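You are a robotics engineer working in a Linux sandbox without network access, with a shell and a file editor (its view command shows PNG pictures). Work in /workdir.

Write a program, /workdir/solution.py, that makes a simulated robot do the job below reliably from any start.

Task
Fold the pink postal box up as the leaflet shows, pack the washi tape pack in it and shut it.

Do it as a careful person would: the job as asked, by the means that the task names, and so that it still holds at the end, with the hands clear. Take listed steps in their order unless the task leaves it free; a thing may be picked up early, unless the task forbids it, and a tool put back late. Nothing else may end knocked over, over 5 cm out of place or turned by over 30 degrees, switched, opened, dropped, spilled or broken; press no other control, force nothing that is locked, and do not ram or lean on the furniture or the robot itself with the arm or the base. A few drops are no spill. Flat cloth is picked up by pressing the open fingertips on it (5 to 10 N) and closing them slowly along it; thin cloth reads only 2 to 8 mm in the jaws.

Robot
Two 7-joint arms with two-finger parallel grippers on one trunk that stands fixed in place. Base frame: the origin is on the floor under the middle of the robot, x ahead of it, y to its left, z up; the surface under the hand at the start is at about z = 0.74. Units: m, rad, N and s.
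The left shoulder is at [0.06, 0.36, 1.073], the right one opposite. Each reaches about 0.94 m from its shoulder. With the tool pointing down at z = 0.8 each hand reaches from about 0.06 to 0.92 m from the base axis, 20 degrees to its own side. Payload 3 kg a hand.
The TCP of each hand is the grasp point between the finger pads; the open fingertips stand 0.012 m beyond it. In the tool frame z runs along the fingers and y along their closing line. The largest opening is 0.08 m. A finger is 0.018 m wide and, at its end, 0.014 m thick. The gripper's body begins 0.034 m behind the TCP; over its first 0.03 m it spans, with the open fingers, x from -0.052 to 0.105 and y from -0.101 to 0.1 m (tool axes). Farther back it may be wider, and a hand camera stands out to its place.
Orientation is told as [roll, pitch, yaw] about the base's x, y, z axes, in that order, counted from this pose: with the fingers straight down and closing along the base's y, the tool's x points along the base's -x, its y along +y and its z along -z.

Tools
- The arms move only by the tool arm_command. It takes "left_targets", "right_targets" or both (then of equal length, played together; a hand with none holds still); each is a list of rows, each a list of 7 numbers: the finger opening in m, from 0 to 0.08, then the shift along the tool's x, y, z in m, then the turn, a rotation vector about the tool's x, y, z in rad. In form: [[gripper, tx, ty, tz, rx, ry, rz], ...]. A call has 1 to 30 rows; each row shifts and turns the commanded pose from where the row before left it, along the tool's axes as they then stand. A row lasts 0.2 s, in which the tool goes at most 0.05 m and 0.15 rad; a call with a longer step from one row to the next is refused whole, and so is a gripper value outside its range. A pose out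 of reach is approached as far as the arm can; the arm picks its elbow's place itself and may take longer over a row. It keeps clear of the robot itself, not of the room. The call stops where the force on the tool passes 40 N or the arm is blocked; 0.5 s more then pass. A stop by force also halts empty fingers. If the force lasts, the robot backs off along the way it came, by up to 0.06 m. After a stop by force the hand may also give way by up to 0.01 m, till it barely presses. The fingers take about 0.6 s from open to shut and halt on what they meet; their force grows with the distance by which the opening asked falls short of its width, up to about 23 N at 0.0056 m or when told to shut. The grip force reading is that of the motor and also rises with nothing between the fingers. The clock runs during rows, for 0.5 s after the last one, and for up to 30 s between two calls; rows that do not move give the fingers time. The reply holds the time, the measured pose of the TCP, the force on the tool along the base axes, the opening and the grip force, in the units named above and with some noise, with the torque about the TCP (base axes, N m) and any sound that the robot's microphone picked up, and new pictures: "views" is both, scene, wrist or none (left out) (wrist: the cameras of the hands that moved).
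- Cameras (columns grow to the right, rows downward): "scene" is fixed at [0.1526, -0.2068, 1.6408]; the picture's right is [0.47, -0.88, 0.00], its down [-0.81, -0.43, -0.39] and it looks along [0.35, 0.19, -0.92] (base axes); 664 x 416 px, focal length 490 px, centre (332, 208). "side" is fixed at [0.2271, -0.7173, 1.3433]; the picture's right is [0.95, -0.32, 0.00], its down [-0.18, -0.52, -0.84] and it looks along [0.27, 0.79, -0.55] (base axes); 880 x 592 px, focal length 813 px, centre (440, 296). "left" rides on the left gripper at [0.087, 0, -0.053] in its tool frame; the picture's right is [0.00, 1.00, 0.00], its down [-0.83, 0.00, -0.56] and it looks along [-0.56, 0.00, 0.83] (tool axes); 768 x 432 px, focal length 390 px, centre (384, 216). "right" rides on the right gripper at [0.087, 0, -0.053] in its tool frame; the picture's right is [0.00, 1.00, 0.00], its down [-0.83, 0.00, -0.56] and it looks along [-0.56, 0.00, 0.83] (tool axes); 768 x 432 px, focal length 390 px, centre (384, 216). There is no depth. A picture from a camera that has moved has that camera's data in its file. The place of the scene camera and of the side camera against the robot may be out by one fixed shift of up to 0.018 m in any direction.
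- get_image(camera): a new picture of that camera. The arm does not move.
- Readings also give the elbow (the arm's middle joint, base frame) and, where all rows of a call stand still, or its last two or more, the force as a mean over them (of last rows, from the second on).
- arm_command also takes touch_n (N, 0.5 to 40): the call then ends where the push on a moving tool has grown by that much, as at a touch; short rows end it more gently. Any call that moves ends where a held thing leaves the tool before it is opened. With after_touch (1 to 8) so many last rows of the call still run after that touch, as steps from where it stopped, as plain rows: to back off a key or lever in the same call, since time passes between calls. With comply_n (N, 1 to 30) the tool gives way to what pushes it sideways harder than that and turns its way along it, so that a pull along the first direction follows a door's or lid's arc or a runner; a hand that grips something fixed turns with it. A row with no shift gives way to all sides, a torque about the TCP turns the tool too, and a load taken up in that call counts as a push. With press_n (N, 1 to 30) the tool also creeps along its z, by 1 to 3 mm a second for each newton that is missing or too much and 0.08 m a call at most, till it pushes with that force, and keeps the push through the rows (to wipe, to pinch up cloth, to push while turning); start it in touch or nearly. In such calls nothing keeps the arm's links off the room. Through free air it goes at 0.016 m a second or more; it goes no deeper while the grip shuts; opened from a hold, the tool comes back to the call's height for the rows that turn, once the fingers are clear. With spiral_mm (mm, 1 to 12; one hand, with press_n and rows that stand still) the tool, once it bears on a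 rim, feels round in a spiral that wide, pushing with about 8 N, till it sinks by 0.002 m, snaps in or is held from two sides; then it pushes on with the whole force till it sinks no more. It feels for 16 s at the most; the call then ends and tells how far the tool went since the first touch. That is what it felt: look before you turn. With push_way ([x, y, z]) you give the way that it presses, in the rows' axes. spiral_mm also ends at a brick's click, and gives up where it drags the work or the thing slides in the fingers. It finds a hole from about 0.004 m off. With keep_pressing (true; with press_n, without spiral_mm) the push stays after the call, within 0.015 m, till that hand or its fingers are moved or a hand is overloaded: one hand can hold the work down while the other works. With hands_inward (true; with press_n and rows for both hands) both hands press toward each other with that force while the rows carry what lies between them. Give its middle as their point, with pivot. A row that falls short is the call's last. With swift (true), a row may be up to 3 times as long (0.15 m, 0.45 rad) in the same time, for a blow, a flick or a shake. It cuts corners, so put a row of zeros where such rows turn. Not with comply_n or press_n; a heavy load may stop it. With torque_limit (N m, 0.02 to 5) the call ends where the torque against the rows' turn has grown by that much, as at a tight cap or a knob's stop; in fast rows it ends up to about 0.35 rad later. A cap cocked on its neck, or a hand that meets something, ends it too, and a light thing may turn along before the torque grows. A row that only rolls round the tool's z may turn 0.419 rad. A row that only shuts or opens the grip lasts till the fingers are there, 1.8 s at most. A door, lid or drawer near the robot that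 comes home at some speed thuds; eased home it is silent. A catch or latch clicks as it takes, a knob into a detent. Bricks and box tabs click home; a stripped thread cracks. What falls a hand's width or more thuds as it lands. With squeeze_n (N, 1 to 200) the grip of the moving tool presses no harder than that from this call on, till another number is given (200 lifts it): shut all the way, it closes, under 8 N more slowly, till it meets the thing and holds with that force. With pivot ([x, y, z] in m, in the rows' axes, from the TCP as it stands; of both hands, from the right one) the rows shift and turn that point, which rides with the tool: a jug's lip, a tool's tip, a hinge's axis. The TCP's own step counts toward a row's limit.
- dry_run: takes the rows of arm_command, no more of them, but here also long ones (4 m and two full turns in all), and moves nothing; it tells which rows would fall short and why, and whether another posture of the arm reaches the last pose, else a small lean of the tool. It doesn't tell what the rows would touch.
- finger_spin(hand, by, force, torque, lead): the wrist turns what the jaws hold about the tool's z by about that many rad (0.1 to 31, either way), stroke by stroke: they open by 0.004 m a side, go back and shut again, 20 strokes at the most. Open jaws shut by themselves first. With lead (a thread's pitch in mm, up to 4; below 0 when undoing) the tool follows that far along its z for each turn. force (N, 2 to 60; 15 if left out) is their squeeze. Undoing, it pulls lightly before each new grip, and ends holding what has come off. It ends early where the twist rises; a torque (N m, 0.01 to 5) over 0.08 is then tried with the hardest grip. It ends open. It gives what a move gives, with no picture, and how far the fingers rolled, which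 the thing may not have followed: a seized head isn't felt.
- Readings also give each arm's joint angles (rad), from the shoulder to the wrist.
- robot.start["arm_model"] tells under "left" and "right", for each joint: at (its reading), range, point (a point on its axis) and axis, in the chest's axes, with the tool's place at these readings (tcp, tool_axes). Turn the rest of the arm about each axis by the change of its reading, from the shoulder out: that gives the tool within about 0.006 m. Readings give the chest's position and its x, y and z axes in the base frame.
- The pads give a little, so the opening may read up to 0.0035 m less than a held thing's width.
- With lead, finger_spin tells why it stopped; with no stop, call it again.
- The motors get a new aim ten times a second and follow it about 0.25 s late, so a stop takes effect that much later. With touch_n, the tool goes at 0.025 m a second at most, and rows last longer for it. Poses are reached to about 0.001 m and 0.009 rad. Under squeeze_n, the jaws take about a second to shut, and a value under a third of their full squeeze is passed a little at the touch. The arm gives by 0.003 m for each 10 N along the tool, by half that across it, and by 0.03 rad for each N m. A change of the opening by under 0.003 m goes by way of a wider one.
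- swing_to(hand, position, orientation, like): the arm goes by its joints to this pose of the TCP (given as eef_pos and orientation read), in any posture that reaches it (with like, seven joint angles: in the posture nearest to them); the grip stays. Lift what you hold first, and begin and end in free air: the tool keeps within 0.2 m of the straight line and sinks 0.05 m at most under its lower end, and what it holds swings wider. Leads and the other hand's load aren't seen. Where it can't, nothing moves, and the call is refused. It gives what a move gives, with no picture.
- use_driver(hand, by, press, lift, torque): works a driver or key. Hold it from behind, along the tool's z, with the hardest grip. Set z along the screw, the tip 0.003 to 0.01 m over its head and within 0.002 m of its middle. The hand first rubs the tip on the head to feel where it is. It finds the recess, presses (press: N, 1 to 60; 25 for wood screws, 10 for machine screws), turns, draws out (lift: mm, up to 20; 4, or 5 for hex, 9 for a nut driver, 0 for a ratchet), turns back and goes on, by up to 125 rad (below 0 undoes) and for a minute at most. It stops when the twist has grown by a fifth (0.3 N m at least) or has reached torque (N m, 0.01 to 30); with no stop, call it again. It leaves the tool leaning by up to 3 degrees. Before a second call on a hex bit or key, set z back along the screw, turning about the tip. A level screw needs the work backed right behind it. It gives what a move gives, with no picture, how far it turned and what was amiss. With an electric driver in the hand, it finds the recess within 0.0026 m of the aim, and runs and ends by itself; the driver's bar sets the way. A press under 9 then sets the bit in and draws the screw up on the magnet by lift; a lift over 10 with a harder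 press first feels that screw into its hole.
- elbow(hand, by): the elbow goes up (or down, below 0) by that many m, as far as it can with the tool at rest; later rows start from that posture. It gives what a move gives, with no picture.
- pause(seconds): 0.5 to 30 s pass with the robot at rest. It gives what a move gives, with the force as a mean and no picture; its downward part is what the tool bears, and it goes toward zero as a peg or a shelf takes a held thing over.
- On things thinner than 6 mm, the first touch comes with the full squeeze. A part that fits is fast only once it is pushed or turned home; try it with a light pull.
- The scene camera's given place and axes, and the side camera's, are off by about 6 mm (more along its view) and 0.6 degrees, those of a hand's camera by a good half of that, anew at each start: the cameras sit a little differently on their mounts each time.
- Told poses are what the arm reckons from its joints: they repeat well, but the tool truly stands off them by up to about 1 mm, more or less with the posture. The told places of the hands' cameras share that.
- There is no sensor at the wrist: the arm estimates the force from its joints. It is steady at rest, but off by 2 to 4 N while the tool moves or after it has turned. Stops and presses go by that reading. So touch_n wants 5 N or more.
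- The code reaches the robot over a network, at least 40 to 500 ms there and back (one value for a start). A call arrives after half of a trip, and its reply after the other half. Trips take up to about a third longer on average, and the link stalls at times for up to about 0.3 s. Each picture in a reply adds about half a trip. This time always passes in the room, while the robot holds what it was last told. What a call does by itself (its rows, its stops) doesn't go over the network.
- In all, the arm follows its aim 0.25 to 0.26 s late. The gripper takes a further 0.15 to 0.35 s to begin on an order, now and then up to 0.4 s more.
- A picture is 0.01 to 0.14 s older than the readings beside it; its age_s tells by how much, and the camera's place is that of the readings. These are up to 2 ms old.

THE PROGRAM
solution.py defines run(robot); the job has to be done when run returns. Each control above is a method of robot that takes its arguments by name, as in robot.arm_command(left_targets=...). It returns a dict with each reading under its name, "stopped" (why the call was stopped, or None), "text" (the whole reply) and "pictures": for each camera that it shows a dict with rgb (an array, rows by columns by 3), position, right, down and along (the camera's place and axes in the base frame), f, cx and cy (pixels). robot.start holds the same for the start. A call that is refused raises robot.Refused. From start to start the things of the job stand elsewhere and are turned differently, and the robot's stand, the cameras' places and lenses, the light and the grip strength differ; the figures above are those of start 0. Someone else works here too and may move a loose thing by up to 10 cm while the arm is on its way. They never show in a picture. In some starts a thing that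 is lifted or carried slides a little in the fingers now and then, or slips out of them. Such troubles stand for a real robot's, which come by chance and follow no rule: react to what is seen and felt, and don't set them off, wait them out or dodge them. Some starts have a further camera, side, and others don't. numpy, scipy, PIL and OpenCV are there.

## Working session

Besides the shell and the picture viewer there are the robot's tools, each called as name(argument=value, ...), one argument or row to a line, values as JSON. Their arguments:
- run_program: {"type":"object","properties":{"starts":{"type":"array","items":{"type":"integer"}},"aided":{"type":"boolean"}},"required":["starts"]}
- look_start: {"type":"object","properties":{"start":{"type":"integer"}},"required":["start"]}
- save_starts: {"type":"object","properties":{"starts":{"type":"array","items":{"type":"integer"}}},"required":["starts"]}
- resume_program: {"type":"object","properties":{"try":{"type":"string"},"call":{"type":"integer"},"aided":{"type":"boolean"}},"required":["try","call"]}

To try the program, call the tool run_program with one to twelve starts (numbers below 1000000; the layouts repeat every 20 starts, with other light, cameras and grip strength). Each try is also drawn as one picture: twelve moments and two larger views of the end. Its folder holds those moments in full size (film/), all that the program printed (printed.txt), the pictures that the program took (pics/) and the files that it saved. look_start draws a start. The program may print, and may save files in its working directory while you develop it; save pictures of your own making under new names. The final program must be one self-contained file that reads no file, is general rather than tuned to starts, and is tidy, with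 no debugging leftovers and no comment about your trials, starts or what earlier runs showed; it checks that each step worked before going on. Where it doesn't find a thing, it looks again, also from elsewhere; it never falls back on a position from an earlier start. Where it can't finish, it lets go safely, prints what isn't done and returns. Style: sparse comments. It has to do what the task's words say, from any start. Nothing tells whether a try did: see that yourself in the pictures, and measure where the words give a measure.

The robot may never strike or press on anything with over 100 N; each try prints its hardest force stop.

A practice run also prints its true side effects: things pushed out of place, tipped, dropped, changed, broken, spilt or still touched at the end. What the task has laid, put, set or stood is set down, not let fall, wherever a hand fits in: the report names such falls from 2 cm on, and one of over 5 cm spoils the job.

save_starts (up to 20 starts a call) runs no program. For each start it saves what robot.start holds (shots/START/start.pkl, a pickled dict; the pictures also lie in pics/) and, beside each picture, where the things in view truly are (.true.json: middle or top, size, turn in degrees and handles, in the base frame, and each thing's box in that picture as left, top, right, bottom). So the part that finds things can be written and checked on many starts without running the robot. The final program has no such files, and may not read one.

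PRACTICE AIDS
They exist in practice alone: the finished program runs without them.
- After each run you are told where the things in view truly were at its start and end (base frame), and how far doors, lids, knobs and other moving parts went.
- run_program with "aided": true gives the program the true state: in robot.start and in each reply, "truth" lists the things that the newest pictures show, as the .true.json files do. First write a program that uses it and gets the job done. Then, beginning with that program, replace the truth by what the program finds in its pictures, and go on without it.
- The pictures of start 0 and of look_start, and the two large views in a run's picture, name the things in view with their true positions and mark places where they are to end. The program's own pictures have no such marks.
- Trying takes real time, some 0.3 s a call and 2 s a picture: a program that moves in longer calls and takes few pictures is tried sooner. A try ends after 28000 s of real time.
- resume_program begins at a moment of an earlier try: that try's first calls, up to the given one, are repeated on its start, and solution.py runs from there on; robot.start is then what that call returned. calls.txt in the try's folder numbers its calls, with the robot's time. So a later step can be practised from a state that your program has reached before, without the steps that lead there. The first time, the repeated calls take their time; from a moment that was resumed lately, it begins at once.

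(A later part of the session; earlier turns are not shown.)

```bash
cd /workdir && ls && ls dev src && wc -l src/*.py && cat src/d_job.py
```

```text
dev
pics
runs
shots
solution.py
src
start0
dev:
arms.py
base0.py
base1.py
base2.py
base3.py
bk.py
boxed.txt
brief.sh
build.py
clear.py
e12.py
e13.py
e14.py
e15.py
e16.py
e17.py
e18.py
e19.py
e20.py
e23.py
e24.py
e28.py
e30.py
e32.py
e34.py
e35.py
e38.py
e39.py
e40.py
e41.py
e42.py
e43.py
e51.py
e52.py
e53.py
e56.py
ed.py
exp.sh
fe.py
fin.py
final_v1.py
final_v2.py
geo.py
last.sh
lk.py
mk.sh
mont.py
peek.py
pk.py
rect.py
rs.py
s3.py
s3_old.py
show.sh
sides.py
sim.py
steps.py
sum.sh
t1.py
t2.py
th.py
up.txt
v1.py
vis.py
wrap.py
x1.py
x2.py
x3.py
x4.py
x5.py

src:
a_geo.py
b_arms.py
c_eyes.py
c_stub.py
d_job.py
  142 src/a_geo.py
  204 src/b_arms.py
  328 src/c_eyes.py
   30 src/c_stub.py
  561 src/d_job.py
 1265 total
# The job

def flap(name, slope, along):
    """A frame on the crease of a wing or the tuck flap, x along the flat flap, for a lid at that slope."""
    lid = folded(back=84, lid=slope - 84)['lid']
    if name == 'tuck':
        return lid @ shift(along, 206, 1) @ turn(Z, 90)
    return lid @ shift(82.5 * SIDE[name], 101.4 + along, 1) @ turn(Z, 90 - 90 * SIDE[name])


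def hook(crease, length, angle, s, slack=0):
    """One pad under the flap's edge and the other fingertip on its face."""
    lean = 35 - .35 * angle
    gap = (15 * cos(lean + angle) + 1.8) / sin(lean + angle)
    edge = length * cos(angle), 0, length * sin(angle)
    return crease @ tool(edge, -90 * s, lean, 0, (0, s * (.9 - gap / 2), -15)), gap + slack


def poke(crease, angle, s, radius=31):
    """The outer fingertip behind the raised flap."""
    spot = radius * cos(angle) + sin(angle), 0, radius * sin(angle) - cos(angle)
    return crease @ tool(spot, -90 * s, np.interp(angle, [80, 120], [10, 0]), 0, (0, -9 * s, 0)), 18


def on_edge(h, u, v=-53.5, lean=22):
    """A pinch on the front wall from above, leaning toward the hand's own side."""
    return tool((u * SIDE[h], v, 28), 90 - 90 * SIDE[h], lean, 90 - 90 * SIDE[h])


class Job(Eyes):
    def __init__(self, robot):
        super().__init__(robot)
        self.holder = self.grasp = self.resting = None

    def work(self):
        def fold(name, do, low, **aims):
            crease = next(iter(aims))
            return f'folding the {name}', do, lambda: low < self.angles[crease] < 125, aims

        def ear(h, end):
            return fold(f'{h} {end} ear in', lambda: self.fold_ear(h, end), 68, **{f'{h} {end} ear': 87})

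        def side(h):
            aims = {f'{h} {part}': 90 for part in ('wall', 'rim', 'lining')} | {'back': 84}
            return f'locking the {h} side wall', lambda: self.fold_side(h), lambda: h in self.locked, aims

        def wing(h):
            return fold(f'{h} lid wing', lambda: self.fold_wing(h), 76, **{f'{h} wing': 95, 'lid': -70})

        steps = [
            ('finding the box and the pack', self.survey, lambda: self.pack is not None, {}),
            ('moving the pack aside', self.clear_pack, self.pack_is_aside, {}),
            fold('front wall', self.fold_front, 72, front=88),
            fold('back wall', self.fold_back, 68, back=82, lid=-60),
            ear(R, 'back'), ear(R, 'front'), ear(L, 'back'), ear(L, 'front'), side(L), side(R), wing(R), wing(L),
            ('packing the washi tape', self.pack_tape, self.pack_is_in, {}),
            fold('tuck flap and the lid up', self.raise_lid, -35, lid=-4, tuck=60, back=89),
            ('shutting the lid', self.shut_lid, lambda: self.slope() > 177, {'lid': 90, 'tuck': 90, 'back': 90}),
        ]
        for number, step in enumerate(steps):
            if not self.attempt(*step):
                raise Unfinished(', '.join(name for name, *_ in steps[number:]))

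    def attempt(self, name, do, done, aims):
        """Does a step and checks it; after trouble, lets go and looks before trying again."""
        troubles = 0
        for _ in range(10):
            try:
                if troubles:
                    self.withdraw()
                else:
                    do()
                if troubles or aims:
                    self.review(aims, aside=(0, 0, 30, -25)[troubles % 4])
                if done():
                    return True
                print(f'{name}: not done yet')
                troubles = 0
            except Trouble as trouble:
                print(f'{name}: {trouble}')
                troubles += 1
        return False

    def review(self, aims, aside):
        hands = [h for h in SIDE if h != self.holder]
        self.view(*hands, aside=aside, low='tuck' in aims and not aside)
        if self.edge is not None:
            self.look(*hands, **aims)

    def slope(self):
        return self.angles['back'] + self.angles['lid']

    # Holding the box

    def spot(self, x, nearest, farthest, yaw=-90, inset=275):
        """A place for the box: near x, within those distances of the table's edge, and clear of its end."""
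        y = min(-40, self.end - inset)
        return lying(np.clip(x, self.edge + nearest, self.edge + farthest), y, yaw)

    def offered(self, h, place, wrist):
        """The place, turned toward this hand until its wrist gets to that point of the box's frame."""
        for angle in range(0, 48, 3):
            turned = place @ turn(Z, -angle * SIDE[h])
            if norm((put(turned, (*wrist, 0)) - self.chains[h].points[0])[:2]) < 775:
                break
        return turned

    def hover(self, h, pose):
        """Goes to a pose over the box and looks, until the box is where the hand expects it."""
        for _ in range(4):
            self.swing(h, pose)
            expected = self.aimed(h)
            self.look(L, R)
            if norm((self.aimed(h) - expected)[:3, 3]) < 15:
                return
        raise Trouble("the box doesn't stay where it is")

    def hold(self, h, grasp, place):
        """Holds the box by a wall at that place, with the other hand looking on."""
        if self.holder != h or not np.allclose(grasp, self.grasp):
            self.release()
            self.view(OTHER[h])
            self.hover(h, up(130) @ grasp)
            self.fly(h, (up(60) @ grasp, 40), up(30) @ grasp, grasp, step=25)
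            self.seize(h, .8, 10)
            self.holder, self.grasp, self.resting = h, grasp, self.box @ grasp
        self.carry(place)
        self.view(OTHER[h])
        self.look(OTHER[h])
        if norm((self.aimed(h) - grasp)[:3, 3]) > 12:
            raise Trouble('the box has slid in the fingers')

    def carry(self, place):
        h, way = self.holder, inv(self.box) @ place
        if not near(self.box, place, 12):
            grasp = self.aimed(h)
            self.go(h, up(4) @ grasp, way @ up(4) @ grasp, way @ grasp, step=20, swivel=.08)
            self.box, self.resting = place, place @ grasp

    def release(self):
        h, self.holder = self.holder, None
        if h:
            self.grip(h, 30)
            self.rise(h)

    def withdraw(self):
        """Sets down what is held, lets go and takes both hands up."""
        self.held.clear()
        for h in sorted(SIDE, key=lambda hand: hand == self.holder):
            self.resync(h)
            here = self.aimed(h)
            if h == self.holder:
                if here[2, 3] > 34:
                    self.go(h, inv(self.box) @ self.resting, step=15, touch_n=15)
                self.release()
                continue
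            if self.opening[h] == 0 and self.width(h) > 30:
                self.go(h, up(10 - here[2, 3]) @ here, step=5, touch_n=10)
            if self.width(h) > .5:
                self.grip(h, max(self.opening[h], self.width(h) + 12))
            if here[2, 3] < 190:
                with suppress(OutOfReach):
                    self.fly(h, self.aimed(h) @ up(-50), step=15)
                self.rise(h, max(45, 200 - self.aimed(h)[2, 3]))

    # The pack

    def lift_pack(self):
        """Takes the pack across its middle with the left hand; returns that grasp."""
        def grasp():
            return inv(self.box) @ tool(self.pack[:3, 3] + 10 * Z, wrap(yaw_of(self.pack) - 105, 180) + 105)

        self.grip(L, 75)
        self.swing(L, up(150) @ grasp())
        before = self.pack
        self.find_pack()
        if norm((self.pack - before)[:3, 3]) > 15 or norm((self.aimed(L) - grasp())[:2, 3]) > 40:
            raise Trouble('the pack has moved')
        self.fly(L, up(40) @ grasp(), up(16) @ grasp(), step=30)
        self.fly(L, grasp(), step=2, touch_n=12)
        if self.reply['stopped']:
            raise Trouble('a fingertip has landed on something')
        self.seize(L, 36, 50)
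        self.check_pack()
        return grasp()

    def check_pack(self):
        middle = frame(put(self.box, self.aimed(L)[:3, 3] - 10 * Z))
        pack = spot_pack(self.snap(L), middle, 20, .15)
        if pack is None or norm((pack - middle)[:3, 3]) > 13:
            raise Trouble("the pack isn't held by its middle")

    def set_pack(self, pose):
        self.go(L, pose, step=4)
        self.grip(L, 52)
        self.fly(L, up(150) @ pose)
        self.find_pack()

    def siding(self):
        y = self.end - 52
        return min(self.edge + 340, 60 + np.sqrt(775 ** 2 - (360 - y) ** 2)), y

    def pack_is_aside(self):
        return norm(self.pack[:2, 3] - self.siding()) < 20 and abs(wrap(yaw_of(self.pack), 180)) < 20

    def clear_pack(self):
        self.find_pack()
        if self.pack_is_aside():
            return
        if not self.holder:
            self.park(R)
        grasp = self.lift_pack()
        goal = inv(self.box) @ tool((*self.siding(), TABLE + 9.5), 180)
        self.fly(L, up(14) @ grasp, up(14) @ goal, step=25)
        self.set_pack(goal)

    def pack_is_in(self):
        corners = put(inv(self.box) @ self.pack, [(u, v, 0) for u in (-62, 62) for v in (-22, 22)])
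        return (np.abs(corners[:, :2]) < (88, 56)).all()

    def pack_tape(self):
        self.find_pack()
        place = self.spot(430, 105, 190, -90, max(275, self.end - self.pack[1, 3] + 225))
        if self.holder or not near(self.box, place, 25):
            self.hold(R, on_edge(R, 55), place)
        self.release()
        self.view(R)
        grasp = self.lift_pack()
        goal = tool((0, -1, 12), 180)
        self.fly(L, up(14) @ grasp, shift(-200, 0, 12) @ goal, step=25)
        self.look(R)
        self.check_pack()
        self.fly(L, up(52) @ self.aimed(L), up(60) @ goal, up(8) @ goal, step=25)
        self.set_pack(goal)

    # The flat blank

    def slide(self, goal):
        """Cages the flat blank between two fingertips in opposite corners and slides it toward the goal."""
        def pin(h, box, corner, z, slack=6):
            camera = -160 * SIDE[h]
            c, s = abs(cos(camera - yaw_of(box))), abs(sin(camera - yaw_of(box)))
            spot = put(box, (*corner * (137 + slack + 8.6 * c + 13 * s, 52 + slack + 8.6 * s + 13 * c), z))
            x, y, _ = spot - self.chains[h].points[0]
            lean = (np.clip(np.hypot(x, y), 305, 785) - np.hypot(x, y)) / 3.8
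            return inv(self.box) @ tool(spot + abs(lean) / 4 * Z, camera, lean, atan(y, x))

        def stage(t, angle):
            middle = put(self.box, 30 * Y) + (put(goal, 30 * Y) - put(self.box, 30 * Y)) * min(1, 1.5 * t)
            return lying(*middle[:2], yaw_of(self.box) + angle * t) @ shift(0, -30)

        wanted, distance, choices = wrap(yaw_of(goal) - yaw_of(self.box)), norm((goal - self.box)[:3, 3]), []
        for corner in np.array([(-1, 1), (-1, -1), (1, 1), (1, -1)]):
            bearing = wrap(yaw_of(self.box) + atan(*corner[::-1] * (67, 152)) - 90)
            if abs(bearing) < 85:
                angle, lean = np.clip(bearing + wanted, -85, 85) - bearing, 0
                for t in np.linspace(0, 1, 11):
                    axes = [pin(h, stage(t, angle), -SIDE[h] * corner, 0)[:3, 2] for h in SIDE]
                    lean = max(lean, *[atan(norm(axis[:2]), -axis[2]) for axis in axes])
                    gain = t * (abs(angle) + distance / 4 + 10) - .1 * corner.prod() * wanted
                    choices += [(gain - lean / 2 - 20 * max(0, lean - 8), angle, t, corner)] * int(t > .15)
        _, angle, end, corner = max(choices, key=lambda choice: choice[0])
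        corners = {L: corner, R: -corner}
        for h in SIDE:
            self.grip(h, 0)
        self.swing(R, pin(R, self.box, corners[R], 140))
        self.hover(L, pin(L, self.box, corners[L], 140))
        self.play({h: [pin(h, self.box, corners[h], z) for z in (30, 4)] for h in SIDE}, step=25, free=SIDE)
        level = {h: self.feel(h) + .8 for h in SIDE}
        if max(level.values()) > 2.3:
            raise Trouble('a fingertip has landed on the card')
        height = dict(level)
        legs = int(np.ceil(end * (1.5 * distance + 3 * abs(angle)) / 45))
        for leg in range(legs + 1):
            stages = [stage(end * max(0, leg - part) / legs, angle) for part in (.67, .33, 0)]
            self.play({h: [pin(h, box, corners[h], height[h], 2) for box in stages] for h in SIDE}, step=8, free=SIDE)
            for h in SIDE:
                height[h] = level[h] + np.clip(.6 * (self.aimed(h) - self.actual(h))[2, 3], -.6, .6)
        self.box = stage(end, angle)
        for h in SIDE:
            self.rise(h)

    def feel(self, h, height=4):
        """How much higher than thought the table is under the hand."""
        above = self.aimed(h)
        if self.aim[h][0, 3] < self.edge + 5:
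            return .3
        self.go(h, up(-height - 1.5) @ above, step=.2, touch_n=7)
        level = max(-1.2, height + (self.actual(h) - above)[2, 3])
        self.fly(h, above)
        return level

    def bring_to_edge(self):
        """Slides the blank until its front wall overhangs the table, so that a finger gets under it."""
        for _ in range(7):
            self.view(L, R)
            self.look(L, R)
            goal = self.spot(0, 76, 76)
            overhang = self.edge - put(self.box, (-40, -101.4, 0))[0]
            askew = abs(wrap(yaw_of(self.box) + 90))
            if 15 < overhang - askew / 2 < 35 and askew < 10 and abs((self.box - goal)[1, 3]) < 40:
                return
            try:
                self.slide(goal if askew < 55 else self.spot(490, 70, 145, inset=310))
            except Trouble as trouble:
                print(f'sliding the blank: {trouble}')
                self.withdraw()
            self.clear_pack()
        raise Trouble("the blank doesn't come to the table's edge")

    # Folding: every crease is taken well past square, as the card springs back

    def fold_front(self):
        def finger(angle, radius):
            toe = -40, -53.5 - radius * cos(angle), .7 + radius * sin(angle)
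            return tool(toe, 90, np.interp(angle, [0, 60], [25, 30]), -90, 8.7 * X)

        if self.angles['front'] < 20:
            self.bring_to_edge()
        thumb = tool((17, 38, 2), -90, 38, 90, -8.7 * X)
        self.grip(R, 80)
        self.hover(R, up(130) @ thumb)
        self.fly(R, up(25) @ thumb, up(3) @ thumb)
        self.press(R, 16, 5, push_way=(-self.aim[R][2, :3]).tolist(), keep_pressing=True)
        self.look(L)
        if norm((self.aimed(R) - thumb)[:3, 3]) > 10:
            raise Trouble('the blank has moved')
        start = finger(-17 if self.angles['front'] < 20 else 12, 54)
        self.grip(L, 30)
        self.swing(L, shift(-90, 0, 150) @ start)
        self.fly(L, up(50) @ start, shift(0, -4, 16) @ start, start, step=20)
        if self.angles['front'] < 20:
            self.go(L, *[finger(*at) for at in ((-20, 45), (0, 41.5), (13, 40))], step=2.5)
        self.go(L, *[finger(angle, 38) for angle in (*range(22, 143, 10), 147, 147, 147)], step=8)
        self.wait(10)
        self.fly(L, *[finger(angle, 38) for angle in range(132, 50, -15)], shift(-10, -10, 50) @ finger(57, 38),
                 self.within_reach(L, shift(-130, 0, 110) @ finger(57, 38)))
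        self.rise(R)

    def fold_back(self):
        """The left hand lifts the blank by its front wall; the right takes a wing and pleats the back wall up."""
        def fork(p, slope, outward, dip, gap):
            return frame(p) @ turn(X, slope) @ turn(Z, -outward) @ turn(X, dip - 90) @ tool(
                (0, 0, 0), 0, at=(0, 1 - gap / 2, 0))

        def wing(height, slope, back=0, lid=0):
            return put(up(height) @ turn(X, slope, FRONT_CREASE) @ folded(back=back, lid=lid)['lid'], (102, 166, 1))

        def pleat(backs, most=90, **options):
            ways = {L: [], R: []}
            for back in backs:
                height = np.interp(back, [20, 60], [20, 0])
                slope = np.interp(back, [4, 10, 40, 65], [18, 17, 7, 0])
                lid = min(most, np.interp(back, [4, 10, 20, 40, 65, 90, 110, 160], [6, 22, 28, 28, 8, -28, -55, -117]))
                ways[L].append(up(height) @ turn(X, np.interp(back, [60, 110], [0, 12]), FRONT_CREASE) @ grasp)
                ways[R].append(fork(wing(height, slope, back, lid), slope + back + lid, 25, 0, 2))
            self.play(ways, **options)

        def stage(t):
            """The blank's height and slope and the angles of its back wall and lid, as the fork comes up."""
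            back, lid = self.angles['back'], self.angles['lid']
            if back < 8:
                return (1 - t) * np.array([110, -21.4, 0, 0]) + t * np.array([20, 18, 4, 6])
            more = max(45 - back, 8)
            return np.array([20 * t, 0, back + more * t, lid + max(0, 35 - back - more - lid) * t])

        def holding(t):
            return up(stage(t)[0]) @ turn(X, stage(0)[1] / 2 * (1 - t), FRONT_CREASE) @ grasp

        def lifting(t, gap=70):
            u, v, z = wing(*stage(t))
            slope = max(-15, stage(t)[1:].sum())
            return fork((u, v, max(12, z - 18 * (1 - t))), slope, 90 - 65 * t, 54 * (1 - t), gap), gap

        self.hold(L, on_edge(L, -18, lean=11), self.offered(R, self.spot(370, 80, 140, -92), (195, 345)))
        grasp, under = self.aimed(L), lifting(0)[0]
        self.swing(R, shift(38, 0, 170 - under[2, 3]) @ under)
        self.play({L: [holding(0)], R: [(shift(38, 0, 47) @ under, 70)]}, free=[R])
        self.go(R, shift(33) @ under, shift(6) @ under, step=10)
        parts = np.linspace(0, 1, 13)[1:]
        self.play({L: [holding(t) for t in parts], R: [lifting(t) for t in parts]})
        self.go(R, *[lifting(1, gap) for gap in (55, 40, 25, 12, 5)], step=8)
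        self.seize(R, .6, 5)
        reached = stage(1)[2]
        upright = max(60, reached)
        pleat([back for back in (7, *range(10, 60, 10)) if back > reached] + [upright], touch_n=20)
        if self.reply['stopped']:
            # The base has touched down early, so the wall has slid in the fingers.
            grasp = up((self.aimed(L) - grasp)[2, 3]) @ grasp
        pleat([*np.linspace(upright, 110, 6)[1:], *np.linspace(120, 158, 6)])
        self.wait(30)
        pleat(np.linspace(150, 90, 7), -55)
        self.go(L, grasp)
        self.grip(R, 50)
        self.fly(R, shift(60) @ self.aimed(R), shift(60, 0, 80) @ self.aimed(R))

    def hold_for(self, h, inset=350, wrist=(0, 0)):
        """The other hand holds the box where this one has room to work on its side."""
        yaw, inset = (-90, inset) if h == L else (-70, 275)
        self.hold(OTHER[h], on_edge(OTHER[h], 55), self.offered(h, self.spot(430, 105, 190, yaw, inset), wrist))
        if h == L and not self.locked:
            self.clear_pack()

    def fold_ear(self, h, end):
        s, e = SIDE[h], 1 if end == 'back' else -1

        def finger(angle, off=0):
            normal = np.array([s * sin(angle), e * cos(angle), 0])
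            lean = s * (27 - angle / 30), 5 + 3 * normal[1] if e > 0 else 6 * normal[1]
            radius = np.interp(angle, [0, 90], [41, 33]) + off / 2
            spot = np.array([s * (88.4 + radius * cos(angle)), e * (54 - radius * sin(angle)), 14 + angle / 50])
            spot += normal * (np.abs(normal) @ (12, 8.6, 0) + 1 + off)
            camera = -90 + s * (e > 0) * np.interp(angle, [60, 150], [18, 0])
            return tool(spot, camera, norm(lean), atan(*lean[::-1]))

        self.hold_for(h)
        start = finger(0, 19 + 6 * e)
        self.swing(h, up(90) @ start @ up(-70))
        self.fly(h, (start @ up(-70), 0))
        self.go(h, start, *[finger(angle) for angle in (*range(0, 90, 15), *np.linspace(90, 152, 6))])
        self.wait(3)
        self.fly(h, *[finger(angle) for angle in np.linspace(132, 60, 5)], finger(60) @ up(-70),
                 up(70) @ finger(60) @ up(-70))

    def fold_side(self, h):
        s, holder = SIDE[h], OTHER[h]

        def finger(u, z, lean, gap=0, depth=13):
            return tool((s * u, -15, z), -90, lean, 90 - 90 * s, (0, s * (gap / 2 + depth), 0)), gap

        def behind(u, z, lean, gap):
            """The open fingers astride the wall, placed by the outer one's pad."""
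            return finger(u, z, lean, gap, -gap)

        def under(roll):
            u, z = 279 * cos(roll) - 188, 279 * sin(roll)
            return finger(u + np.sqrt(reach ** 2 - (level - z) ** 2) - 7.5, 26, 32)

        def rolled(roll):
            return turn(Y, -s * roll, (-188 * s, 0, 0)) @ grasp

        self.hold_for(h)
        grasp, creased = self.aimed(holder), self.angles[f'{h} rim'] + self.angles[f'{h} lining'] > 50
        reach, level = (51, 38) if creased else (97, 54)
        self.swing(h, finger(215, 170, 33)[0])
        # Tilting the box lets the finger under the wall, which then rides up on it.
        self.play({holder: [rolled(8)], h: [finger(215, 70, 33)]}, free=[h])
        self.go(h, finger(205, 24, 32), finger(82 + reach, 24, 32), step=12)
        self.play({holder: [rolled(roll) for roll in range(7, -1, -1)], h: [under(roll) for roll in range(7, -1, -1)]})
        if creased:
            self.go(h, finger(108, 36, 34), finger(94, 41, 38), finger(93, 55, 38), step=5)
            self.go(h, *[behind(107, 43, 38, 20)] * 3, *[behind(103, 40, 32, 42)] * 2, step=4)
        else:
            self.go(h, *[finger(83.2 + 97 * cos(a), 97 * sin(a) - 28, 32) for a in range(38, 75, 6)])
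            self.go(h, finger(103, 71, 29), finger(97, 77, 25), finger(91, 82, 21))
            self.go(h, *[finger(88 - 40 * sin(a), 52 + 34 * cos(a), 20 - a / 10) for a in range(10, 61, 10)])
            self.go(h, *[finger(62, z, 13, gap, 0) for z, gap in ((66, 10), (65, 25), (65, 40), *[(64, 54)] * 3)])
            self.go(h, behind(111, 41, 22, 54), behind(102, 41, 26, 46), step=4)
        # The wall is upright before its lining goes down, or the lining would drag the ears inward and jam.
        self.go(h, *[behind(*stop) for stop in (*[(93, 41, 30, 38)] * 3, (93, 41, 20, 35), (93, 41, 12, 32),
                                                (94, 30, 6, 32), (94.5, 19, 0, 32), (94.5, 12, 0, 32))], step=4.5)
        heard = self.go(h, *[behind(92.5, 12, 0, gap) for gap in (28, 23, 18, 13, 7.3, 7.3, 7.3)])
        for u, gap in ((85, 7.6), (85.8, 6), (84.2, 7.6), (86.6, 6), (85, 9), (86, 3)):
            if 'click' not in heard:
                heard += self.go(h, finger(u, 7, 0, gap, 0))
                heard += self.go(h, *[finger(u, -6, 0, gap, 0)] * 8, step=.7, touch_n=36)
        self.go(h, finger(85, 9, 0, 7.6, 0))
        self.grip(h, 20)
        self.fly(h, finger(78, 62, 0, 20, 0), finger(140, 160, 5, 20, 0))
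        if 'click' in heard:
            self.locked.add(h)

    def fold_wing(self, h):
        def crease(angle=0, low=85, high=130):
            return flap(h, np.interp(angle, [low, high], [12, -19]), 60)

        s = SIDE[h]
        self.hold_for(h, 270, (45 * s, 200))
        start, opening = hook(crease(), 44, 0, s, 40)
        self.swing(h, up(110) @ start)
        self.fly(h, (up(70) @ start, opening))
        self.go(h, start, *[hook(crease(), 39.5, 0, s, slack) for slack in (40, 25, 12, 4)], step=20)
        self.go(h, *[hook(crease(), 39.5, angle, s) for angle in np.linspace(0, 66, 8)])
        self.go(h, *[poke(crease(angle), angle, s, 19 + angle / 10) for angle in np.linspace(80, 110, 4)])
        self.go(h, *[poke(crease(angle), angle, s) for angle in np.linspace(120, 162, 6)])
        self.wait(5)
        self.go(h, *[poke(crease(angle, 105, 140), angle, s) for angle in np.linspace(150, 80, 6)])
        self.fly(h, up(60) @ self.aimed(h), shift(40 * s, 0, 100) @ self.aimed(h))

    def raise_lid(self):
        """Takes the tuck flap, squares the back wall through the lid, folds the flap and pulls the lid upright."""
        def by_flap(slope, tuck, push=9):
            edge = 26 * cos(tuck), 0, 26 * sin(tuck)
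            return shift(0, -push) @ flap('tuck', slope, -45) @ tool(edge, 90, 90 - tuck)

        def scoop(slope, radius=130, gap=64):
            return tool((-45, 57 + radius * cos(slope), 49 + radius * sin(slope)), 180, 30, 90, (0, gap / 2, 0)), gap

        place = self.offered(L, self.spot(400, 110, 135, -75, 205), (-45, 330))
        self.hold(R, tool((88.3, -33, 32), -90, 20, -90), place)
        self.swing(L, up(110) @ scoop(3, 160)[0])
        self.fly(L, (up(70) @ scoop(3, 160)[0], 64), scoop(3, 160))
        self.go(L, scoop(4, 145), scoop(6), scoop(15), scoop(25), scoop(35, gap=40), scoop(45, gap=24),
                (by_flap(50, 10, 0), 12), step=15)
        self.seize(L, .6, 5)
        self.go(L, *[by_flap(50 - 30 * t, 10 + 70 * t, 0) for t in np.linspace(0, 1, 7)])
        self.go(L, by_flap(20, 80, 16), by_flap(20, 80, 16), step=4)
        self.go(L, *[by_flap(20, tuck) for tuck in np.linspace(85, 122, 6)])
        self.wait(2)
        self.go(L, *[by_flap(slope, 142 - slope) for slope in np.linspace(26, 106, 11)])
        self.wait(8)
        self.go(L, *[by_flap(slope, 142 - slope) for slope in (99, 92, 86)])
        self.grip(L, 30)
        self.fly(L, self.aimed(L) @ up(-30), shift(-100, 0, 20) @ self.aimed(L) @ up(-40))
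        self.release()

    def shut_lid(self):
        def astride(slope, tuck=132, radius=22):
            """One fingertip on the tuck flap and the other as far down the lid."""
            spot = put(folded(back=90, lid=slope - 90, tuck=tuck)['tuck'], (0, 206 + radius, 0))
            gap = radius * sin(tuck) / cos(24) + np.interp(tuck, [60, 100], [20, 1.6])
            return tool(spot, 0, slope - 114, -90, (0, gap / 2, 0)) @ flip, gap

        def on_lid(slope, lean, gap):
            spot = put(folded(back=90, lid=slope - 90)['lid'], (0, 184, 0))
            return tool(spot, 0, lean, -90, (0, -gap / 2, 0)) @ flip, gap

        h = L if norm(put(self.box, 215 * Y)[:2] - self.chains[L].points[0, :2]) < 790 else R
        flip = turn(Z, 180 * (h == L))
        slope, tuck = self.slope(), self.angles['tuck']
        if slope < 158:
            start = astride(slope, tuck - 25, 27)
            self.rise(h, 135)
            self.hover(h, up(110) @ start[0])
            self.fly(h, start)
            self.go(h, *[astride(slope + 4 * t, tuck + (132 - tuck) * t, 27 - 5 * t) for t in np.linspace(0, 1, 7)])
            # Held past square, the flap comes down behind the front wall, and its spring then keeps the lid shut.
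            self.go(h, *[up(np.interp(angle, [92, 115, 135, 155], [0, 3, 3, 0])) @ astride(angle)[0]
                         for angle in (*np.linspace(slope + 8, 155, 10), 159, 163)])
            self.go(h, *[on_lid(*stop) for stop in ((163, 42, 22), (163, 35, 26), (164, 28, 31), (165, 21, 40),
                                                    (167, 13, 52), (170, 6, 56), (175, 3, 56), (180, 3, 56))])
        else:
            # A lid that springs open lies too far back: pin it, and push the front wall under it.
            self.hover(h, up(130) @ on_lid(slope, 25, 46)[0])
            self.fly(h, on_lid(slope - 8, 25, 46))
            self.go(h, *[on_lid(183.5, 25, gap) for gap in (*range(46, 13, -4), 14, 14, 22, 30)], step=4)
        self.wait(5 if slope < 158 else 30)
        self.fly(h, up(10) @ self.aimed(h), up(130) @ self.aimed(h))


def run(robot):
    job = Job(robot)
    try:
        job.work()
        print('The box is folded, packed and shut.')
    except Unfinished as rest:
        try:
            job.withdraw()
        except Trouble as trouble:
            print(f'letting go: {trouble}')
        print(f'Not done: {rest}.')
```

```bash
cd /workdir && cat src/a_geo.py src/b_arms.py
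```

```text
"""Folds the pink postal box, packs the washi tape pack in it and shuts it.

Lengths are in mm and angles in degrees. The box's frame lies under the middle of its base,
with u along the front wall, v toward the lid and z up. A hand's pose is that of the point
between its fingertips.
"""
import re
from contextlib import suppress
from itertools import product

import cv2
import numpy as np
from numpy.linalg import inv, norm
from scipy.spatial.transform import Rotation

L, R = 'left', 'right'
OTHER = {L: R, R: L}
SIDE = {L: -1, R: 1}
X, Y, Z = np.eye(3)
TABLE = 740


class Trouble(Exception):
    """A step went wrong in a way that another attempt may mend."""


class OutOfReach(Trouble):
    """A hand stopped short of its pose."""


class Unfinished(Exception):
    """A step stays undone."""


# Geometry

def cos(a):
    return np.cos(np.radians(a))


def sin(a):
    return np.sin(np.radians(a))


def atan(y, x):
    return np.degrees(np.arctan2(y, x))


def wrap(a, period=360):
    return (a + period / 2) % period - period / 2


def frame(p=(0, 0, 0), axes=np.eye(3)):
    m = np.eye(4)
    m[:3, :3], m[:3, 3] = axes, p
    return m


def shift(x=0, y=0, z=0):
    return frame((x, y, z))


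def up(z):
    return shift(z=z)


def spin(vector):
    return cv2.Rodrigues(np.array(vector, float))[0]


def rotvec(m):
    return Rotation.from_matrix(m[:3, :3]).as_rotvec()


def turn(axis, angle, about=(0, 0, 0)):
    axes = spin(np.multiply(axis, np.radians(angle)))
    return frame(about - axes @ about, axes)


def put(m, points):
    return np.asarray(points, float) @ m[:3, :3].T + m[:3, 3]


def lying(x, y, yaw):
    return shift(x, y, TABLE) @ turn(Z, yaw)


def yaw_of(m):
    return atan(m[1, 0], m[0, 0])


def near(a, b, distance, angle=4):
    return norm((a - b)[:3, 3]) < distance and np.degrees(norm(rotvec(inv(a) @ b))) < angle


def tool(p, camera, lean=0, toward=0, at=(0, 0, 0)):
    """A hand pointing down with its point `at` on p; `camera` and `toward` are azimuths."""
    axes = turn((-sin(toward), cos(toward), 0), lean) @ turn(Z, camera) @ np.diag([1., -1, -1, 1])
    return frame(p) @ axes @ frame(np.negative(at))


TCP = up(-12.2)
DOWN = np.diag([-1., 1, -1])
FRONT_CREASE = (0, -53.5, 1)


def blank():
    """Each panel's parent, a point on its crease, the crease's axis and the panel's outline."""
    def mirrored(half):
        return half + [(-u, v) for u, v in half[::-1]]

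    panels = {
        'base': (None, None, None, mirrored([(90.7, -53.5), (90.7, 53.5)])),
        'front': ('base', FRONT_CREASE, -X, mirrored([(88.4, -101.4), (88.4, -53.5)])),
        'back': ('base', (0, 53.5, 1), X, mirrored([(88.4, 53.5), (88.4, 101.4)])),
        'lid': ('back', (0, 101.4, 1), X, mirrored([(82.5, 101.4), (82.5, 206)])),
        'tuck': ('lid', (0, 206, 1), X, mirrored([(78.3, 206), (78.3, 230), (72, 242), (58, 248)])),
    }
    for side, s in SIDE.items():
        for name, parent, outline in (
                ('front ear', 'front', [(88.4, -56), (88.4, -99.5), (113, -98), (138, -83), (138, -56)]),
                ('back ear', 'back', [(88.4, 56), (138, 56), (138, 83), (113, 98), (88.4, 99.5)]),
                ('wall', 'base', [(90.7, -53.5), (138.8, -53.5), (138.8, 53.5), (90.7, 53.5)]),
                ('rim', f'{side} wall', [(138.8, -52), (143.6, -52), (143.6, 52), (138.8, 52)]),
                ('lining', f'{side} rim', [(143.6, -51), (190, -48), (190, 48), (143.6, 51)]),
                ('wing', 'lid', [(82.5, 103), (96, 109), (110, 124), (122.5, 148), (122.5, 187.5), (82.5, 201)])):
            crease = (s * outline[0][0], 0, 1)
            panels[f'{side} {name}'] = (parent, crease, -s * Y, [(s * u, v) for u, v in outline][::s])
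    return panels


PANELS = blank()


def folded(**angles):
    """Where the creases' angles take each panel from its place in the flat blank."""
    frames = {}
    for name, (parent, at, axis, _) in PANELS.items():
        frames[name] = frames[parent] @ turn(axis, angles.get(name, 0), at) if parent else np.eye(4)
    return frames


# Arms

class Chain:
    """One arm's joints."""

    def __init__(self, model, chest):
        self.zero = np.array(model['at'])
        self.limits = np.transpose(model['range'])
        self.points = put(chest, np.multiply(model['point'], 1000))
        axes = np.array(model['axis']) @ chest[:3, :3].T
        self.axes = axes / norm(axes, axis=1)[:, None]
        tool_axes = Rotation.from_matrix(np.transpose(model['tool_axes'])).as_matrix()
        self.tcp = chest @ frame(np.multiply(model['tcp'], 1000), tool_axes)

    def forward(self, q):
        m, points, axes = np.eye(4), [], []
        for point, axis, angle in zip(self.points, self.axes, np.degrees(q - self.zero)):
            points.append(put(m, point))
            axes.append(m[:3, :3] @ axis)
            m = m @ turn(axis, angle, point)
        return m @ self.tcp, np.array(points), np.array(axes)

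    def posture(self, goal):
        """Joint angles that reach the goal with the elbow a little outward, or None."""
        outward = np.sign(self.points[0, 1]) * np.cross(Z, put(goal, (0, 0, -210)) - self.points[0])
        outward /= norm(outward)
        for roll in (-.8, -2.8, 1.2):
            q = np.array([-.5, .3, 1., 2.3, -.4, .9, roll])
            for weight in [.1] * 60 + [0] * 20:
                m, p, a = self.forward(q)
                miss = np.r_[goal[:3, 3] - m[:3, 3], 300 * rotvec(goal @ inv(m)),
                             weight * (110 - outward @ (p[3] - p[0]))]
                if np.abs(miss).max() < .3:
                    return q
                elbow = np.cross(a, p[3] - p) @ outward * (np.arange(7) < 3)
                slope = np.c_[np.cross(a, m[:3, 3] - p), 300 * a, weight * elbow]
                step = np.linalg.solve(slope @ slope.T + 30 * np.eye(7), slope @ miss)
                q = np.clip(q + np.clip(step, -.3, .3), self.limits[0] + .05, self.limits[1] - .05)
        return None


class Arms:
    """Moves the hands through poses that are given in the box's frame."""

    NOISE = np.diag([.6] * 3 + [.004] * 3) ** 2

    def __init__(self, robot):
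        self.robot = robot
        self.reply = start = robot.start
        chest = frame(np.multiply(start['chest position'], 1000),
                      Rotation.from_matrix(np.transpose(start['chest axes'])).as_matrix())
        self.chains = {h: Chain(start['arm_model'][h], chest) for h in SIDE}
        self.box = lying(0, 0, 0)
        self.aim, self.doubt, self.held = {}, {}, {}
        self.opening = {h: min(80, self.width(h)) for h in SIDE}
        for h in SIDE:
            self.resync(h)

    def width(self, h):
        return self.reply[f'{h}_grip_width'] * 1000

    def reading(self, h):
        axes = Rotation.from_euler('xyz', self.reply[f'{h}_orientation']).as_matrix() @ DOWN
        return frame(np.multiply(self.reply[f'{h}_eef_pos'], 1000), axes)

    def aimed(self, h):
        return inv(self.box) @ self.aim[h] @ inv(TCP)

    def actual(self, h):
        return inv(self.box) @ self.reading(h) @ inv(TCP)

    def resync(self, h, slack=0):
        self.aim[h] = self.reading(h)
        self.doubt[h] = self.NOISE + np.diag([slack ** 2] * 3 + [0] * 3)

    def track(self, h, moved, free):
        """Rows count from the commanded pose, which isn't told: estimate it from free-air readings."""
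        lever = np.eye(6)
        lever[:3, 3:] = np.cross(moved, np.eye(3))
        self.doubt[h] = doubt = lever @ self.doubt[h] @ lever.T + self.NOISE / 100
        if free:
            aim, seen = self.aim[h], self.reading(h)
            miss = np.r_[seen[:3, 3] - aim[:3, 3], rotvec(seen @ inv(aim))]
            trust = inv(doubt + self.NOISE)
            if miss @ trust @ miss > 40:
                return self.resync(h)
            step = doubt @ trust @ miss
            self.aim[h] = frame(aim[:3, 3] + step[:3], spin(step[3:]) @ aim[:3, :3])
            self.doubt[h] = doubt - doubt @ trust @ doubt

    def call(self, control, **arguments):
        try:
            self.reply = getattr(self.robot, control)(**arguments)
        except self.robot.Refused as refusal:
            raise Trouble(str(refusal))
        return self.reply['text']

    def check_grips(self):
        for h, least in self.held.items():
            if self.width(h) < least:
                raise Trouble(f'the {h} hand has lost its grip')

    def subdivide(self, ways, step, swivel):
        paths = {h: [(self.aim[h], self.opening[h])] for h in ways}
        for stops in zip(*ways.values()):
            legs = {}
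            for h, stop in zip(ways, stops):
                start, opening = paths[h][-1]
                pose, opening = stop if isinstance(stop, tuple) else (stop, opening)
                leg = inv(start) @ self.box @ pose @ TCP
                legs[h] = (start, leg[:3, 3], rotvec(leg), opening)
            count = int(np.ceil(max(max(1, norm(d) / step, norm(r) / swivel) for _, d, r, _ in legs.values())))
            for h, (start, d, r, opening) in legs.items():
                paths[h] += [(start @ frame(d * t, spin(r * t)), opening) for t in np.arange(1, count + 1) / count]
        return {h: path[1:] for h, path in paths.items()}

    def play(self, ways, step=40, swivel=.14, free=(), **options):
        """Takes each hand through its poses, or pairs of pose and opening; returns what was told."""
        paths, told = self.subdivide(ways, step, swivel), ''
        while any(paths.values()):
            rows, before, done = {}, dict(self.aim), 30
            for h, path in paths.items():
                for pose, opening in path[:done]:
                    leg = inv(self.aim[h]) @ pose
                    row = np.r_[np.clip(opening, 0, 80) / 1000, leg[:3, 3] / 1000, rotvec(leg)]
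                    rows.setdefault(f'{h}_targets', []).append(row.tolist())
                    self.aim[h], self.opening[h] = pose, opening
            text = self.call('arm_command', **rows, **options)
            told += text
            if self.reply['stopped'] or 'out of reach' in text:
                for h in SIDE if 'limit' in text else ways:
                    self.resync(h)
                if 'touch_n' in options:
                    break
                if not self.reply['stopped']:
                    raise OutOfReach('a pose is out of reach')
                if 'left the tool' not in text:
                    raise Trouble(self.reply['stopped'])
                # A flap that leaves the fingers ends a call too.
                row = re.search(r'stopped in row (\d+)', text)
                done = max(1, int(row[1]) - 1) if row else done
            else:
                for h in ways:
                    if 'press_n' in options:
                        self.resync(h, 10)
                    self.track(h, (self.aim[h] - before[h])[:3, 3], h in free)
            self.check_grips()
            paths = {h: path[done:] for h, path in paths.items()}
        return told

    def go(self, h, *stops, **options):
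        return self.play({h: stops}, **options)

    def fly(self, h, *stops, **options):
        """Like go, for a move that ends in free air."""
        return self.go(h, *stops, free=[h], **options)

    def grip(self, h, opening):
        self.held.pop(h, None)
        self.go(h, (self.aimed(h), opening))

    def seize(self, h, least, most):
        self.grip(h, 0)
        if not least < self.width(h) < most:
            raise Trouble(f'the {h} hand has missed its grip')
        self.held[h] = least

    def press(self, h, force, rows=10, opening=None, **options):
        stop = self.aimed(h), self.opening[h] if opening is None else opening
        return self.go(h, *[stop] * rows, press_n=force, **options)

    def wait(self, seconds):
        self.call('pause', seconds=seconds)
        self.check_grips()

    def within_reach(self, h, pose, nearest=310):
        """The pose, moved along the table so that its wrist is neither too near its shoulder nor too far."""
        way = (put(pose, -220 * Z) - put(inv(self.box), self.chains[h].points[0])) * (1, 1, 0)
        return frame(way * (np.clip(norm(way), nearest, 795) / norm(way) - 1)) @ pose

    def rise(self, h, height=130):
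        here = self.aimed(h)
        with suppress(OutOfReach):
            self.fly(h, up(45) @ here, self.within_reach(h, up(height) @ here))

    def swing(self, h, pose):
        pose = self.within_reach(h, pose)
        goal = self.box @ pose @ TCP
        posture = self.chains[h].posture(goal)
        if posture is None:
            return self.fly(h, pose)
        try:
            self.call('swing_to', hand=h, position=(goal[:3, 3] / 1000).tolist(), like=posture.tolist(),
                      orientation=Rotation.from_matrix(goal[:3, :3] @ DOWN).as_euler('xyz').tolist())
        except Trouble:
            return self.fly(h, pose)
        self.resync(h)
        if self.reply['stopped']:
            raise Trouble(self.reply['stopped'])

    def park(self, h):
        self.swing(h, inv(self.box) @ tool((430, -400 * SIDE[h], TABLE + 220), -135 * SIDE[h]))
```

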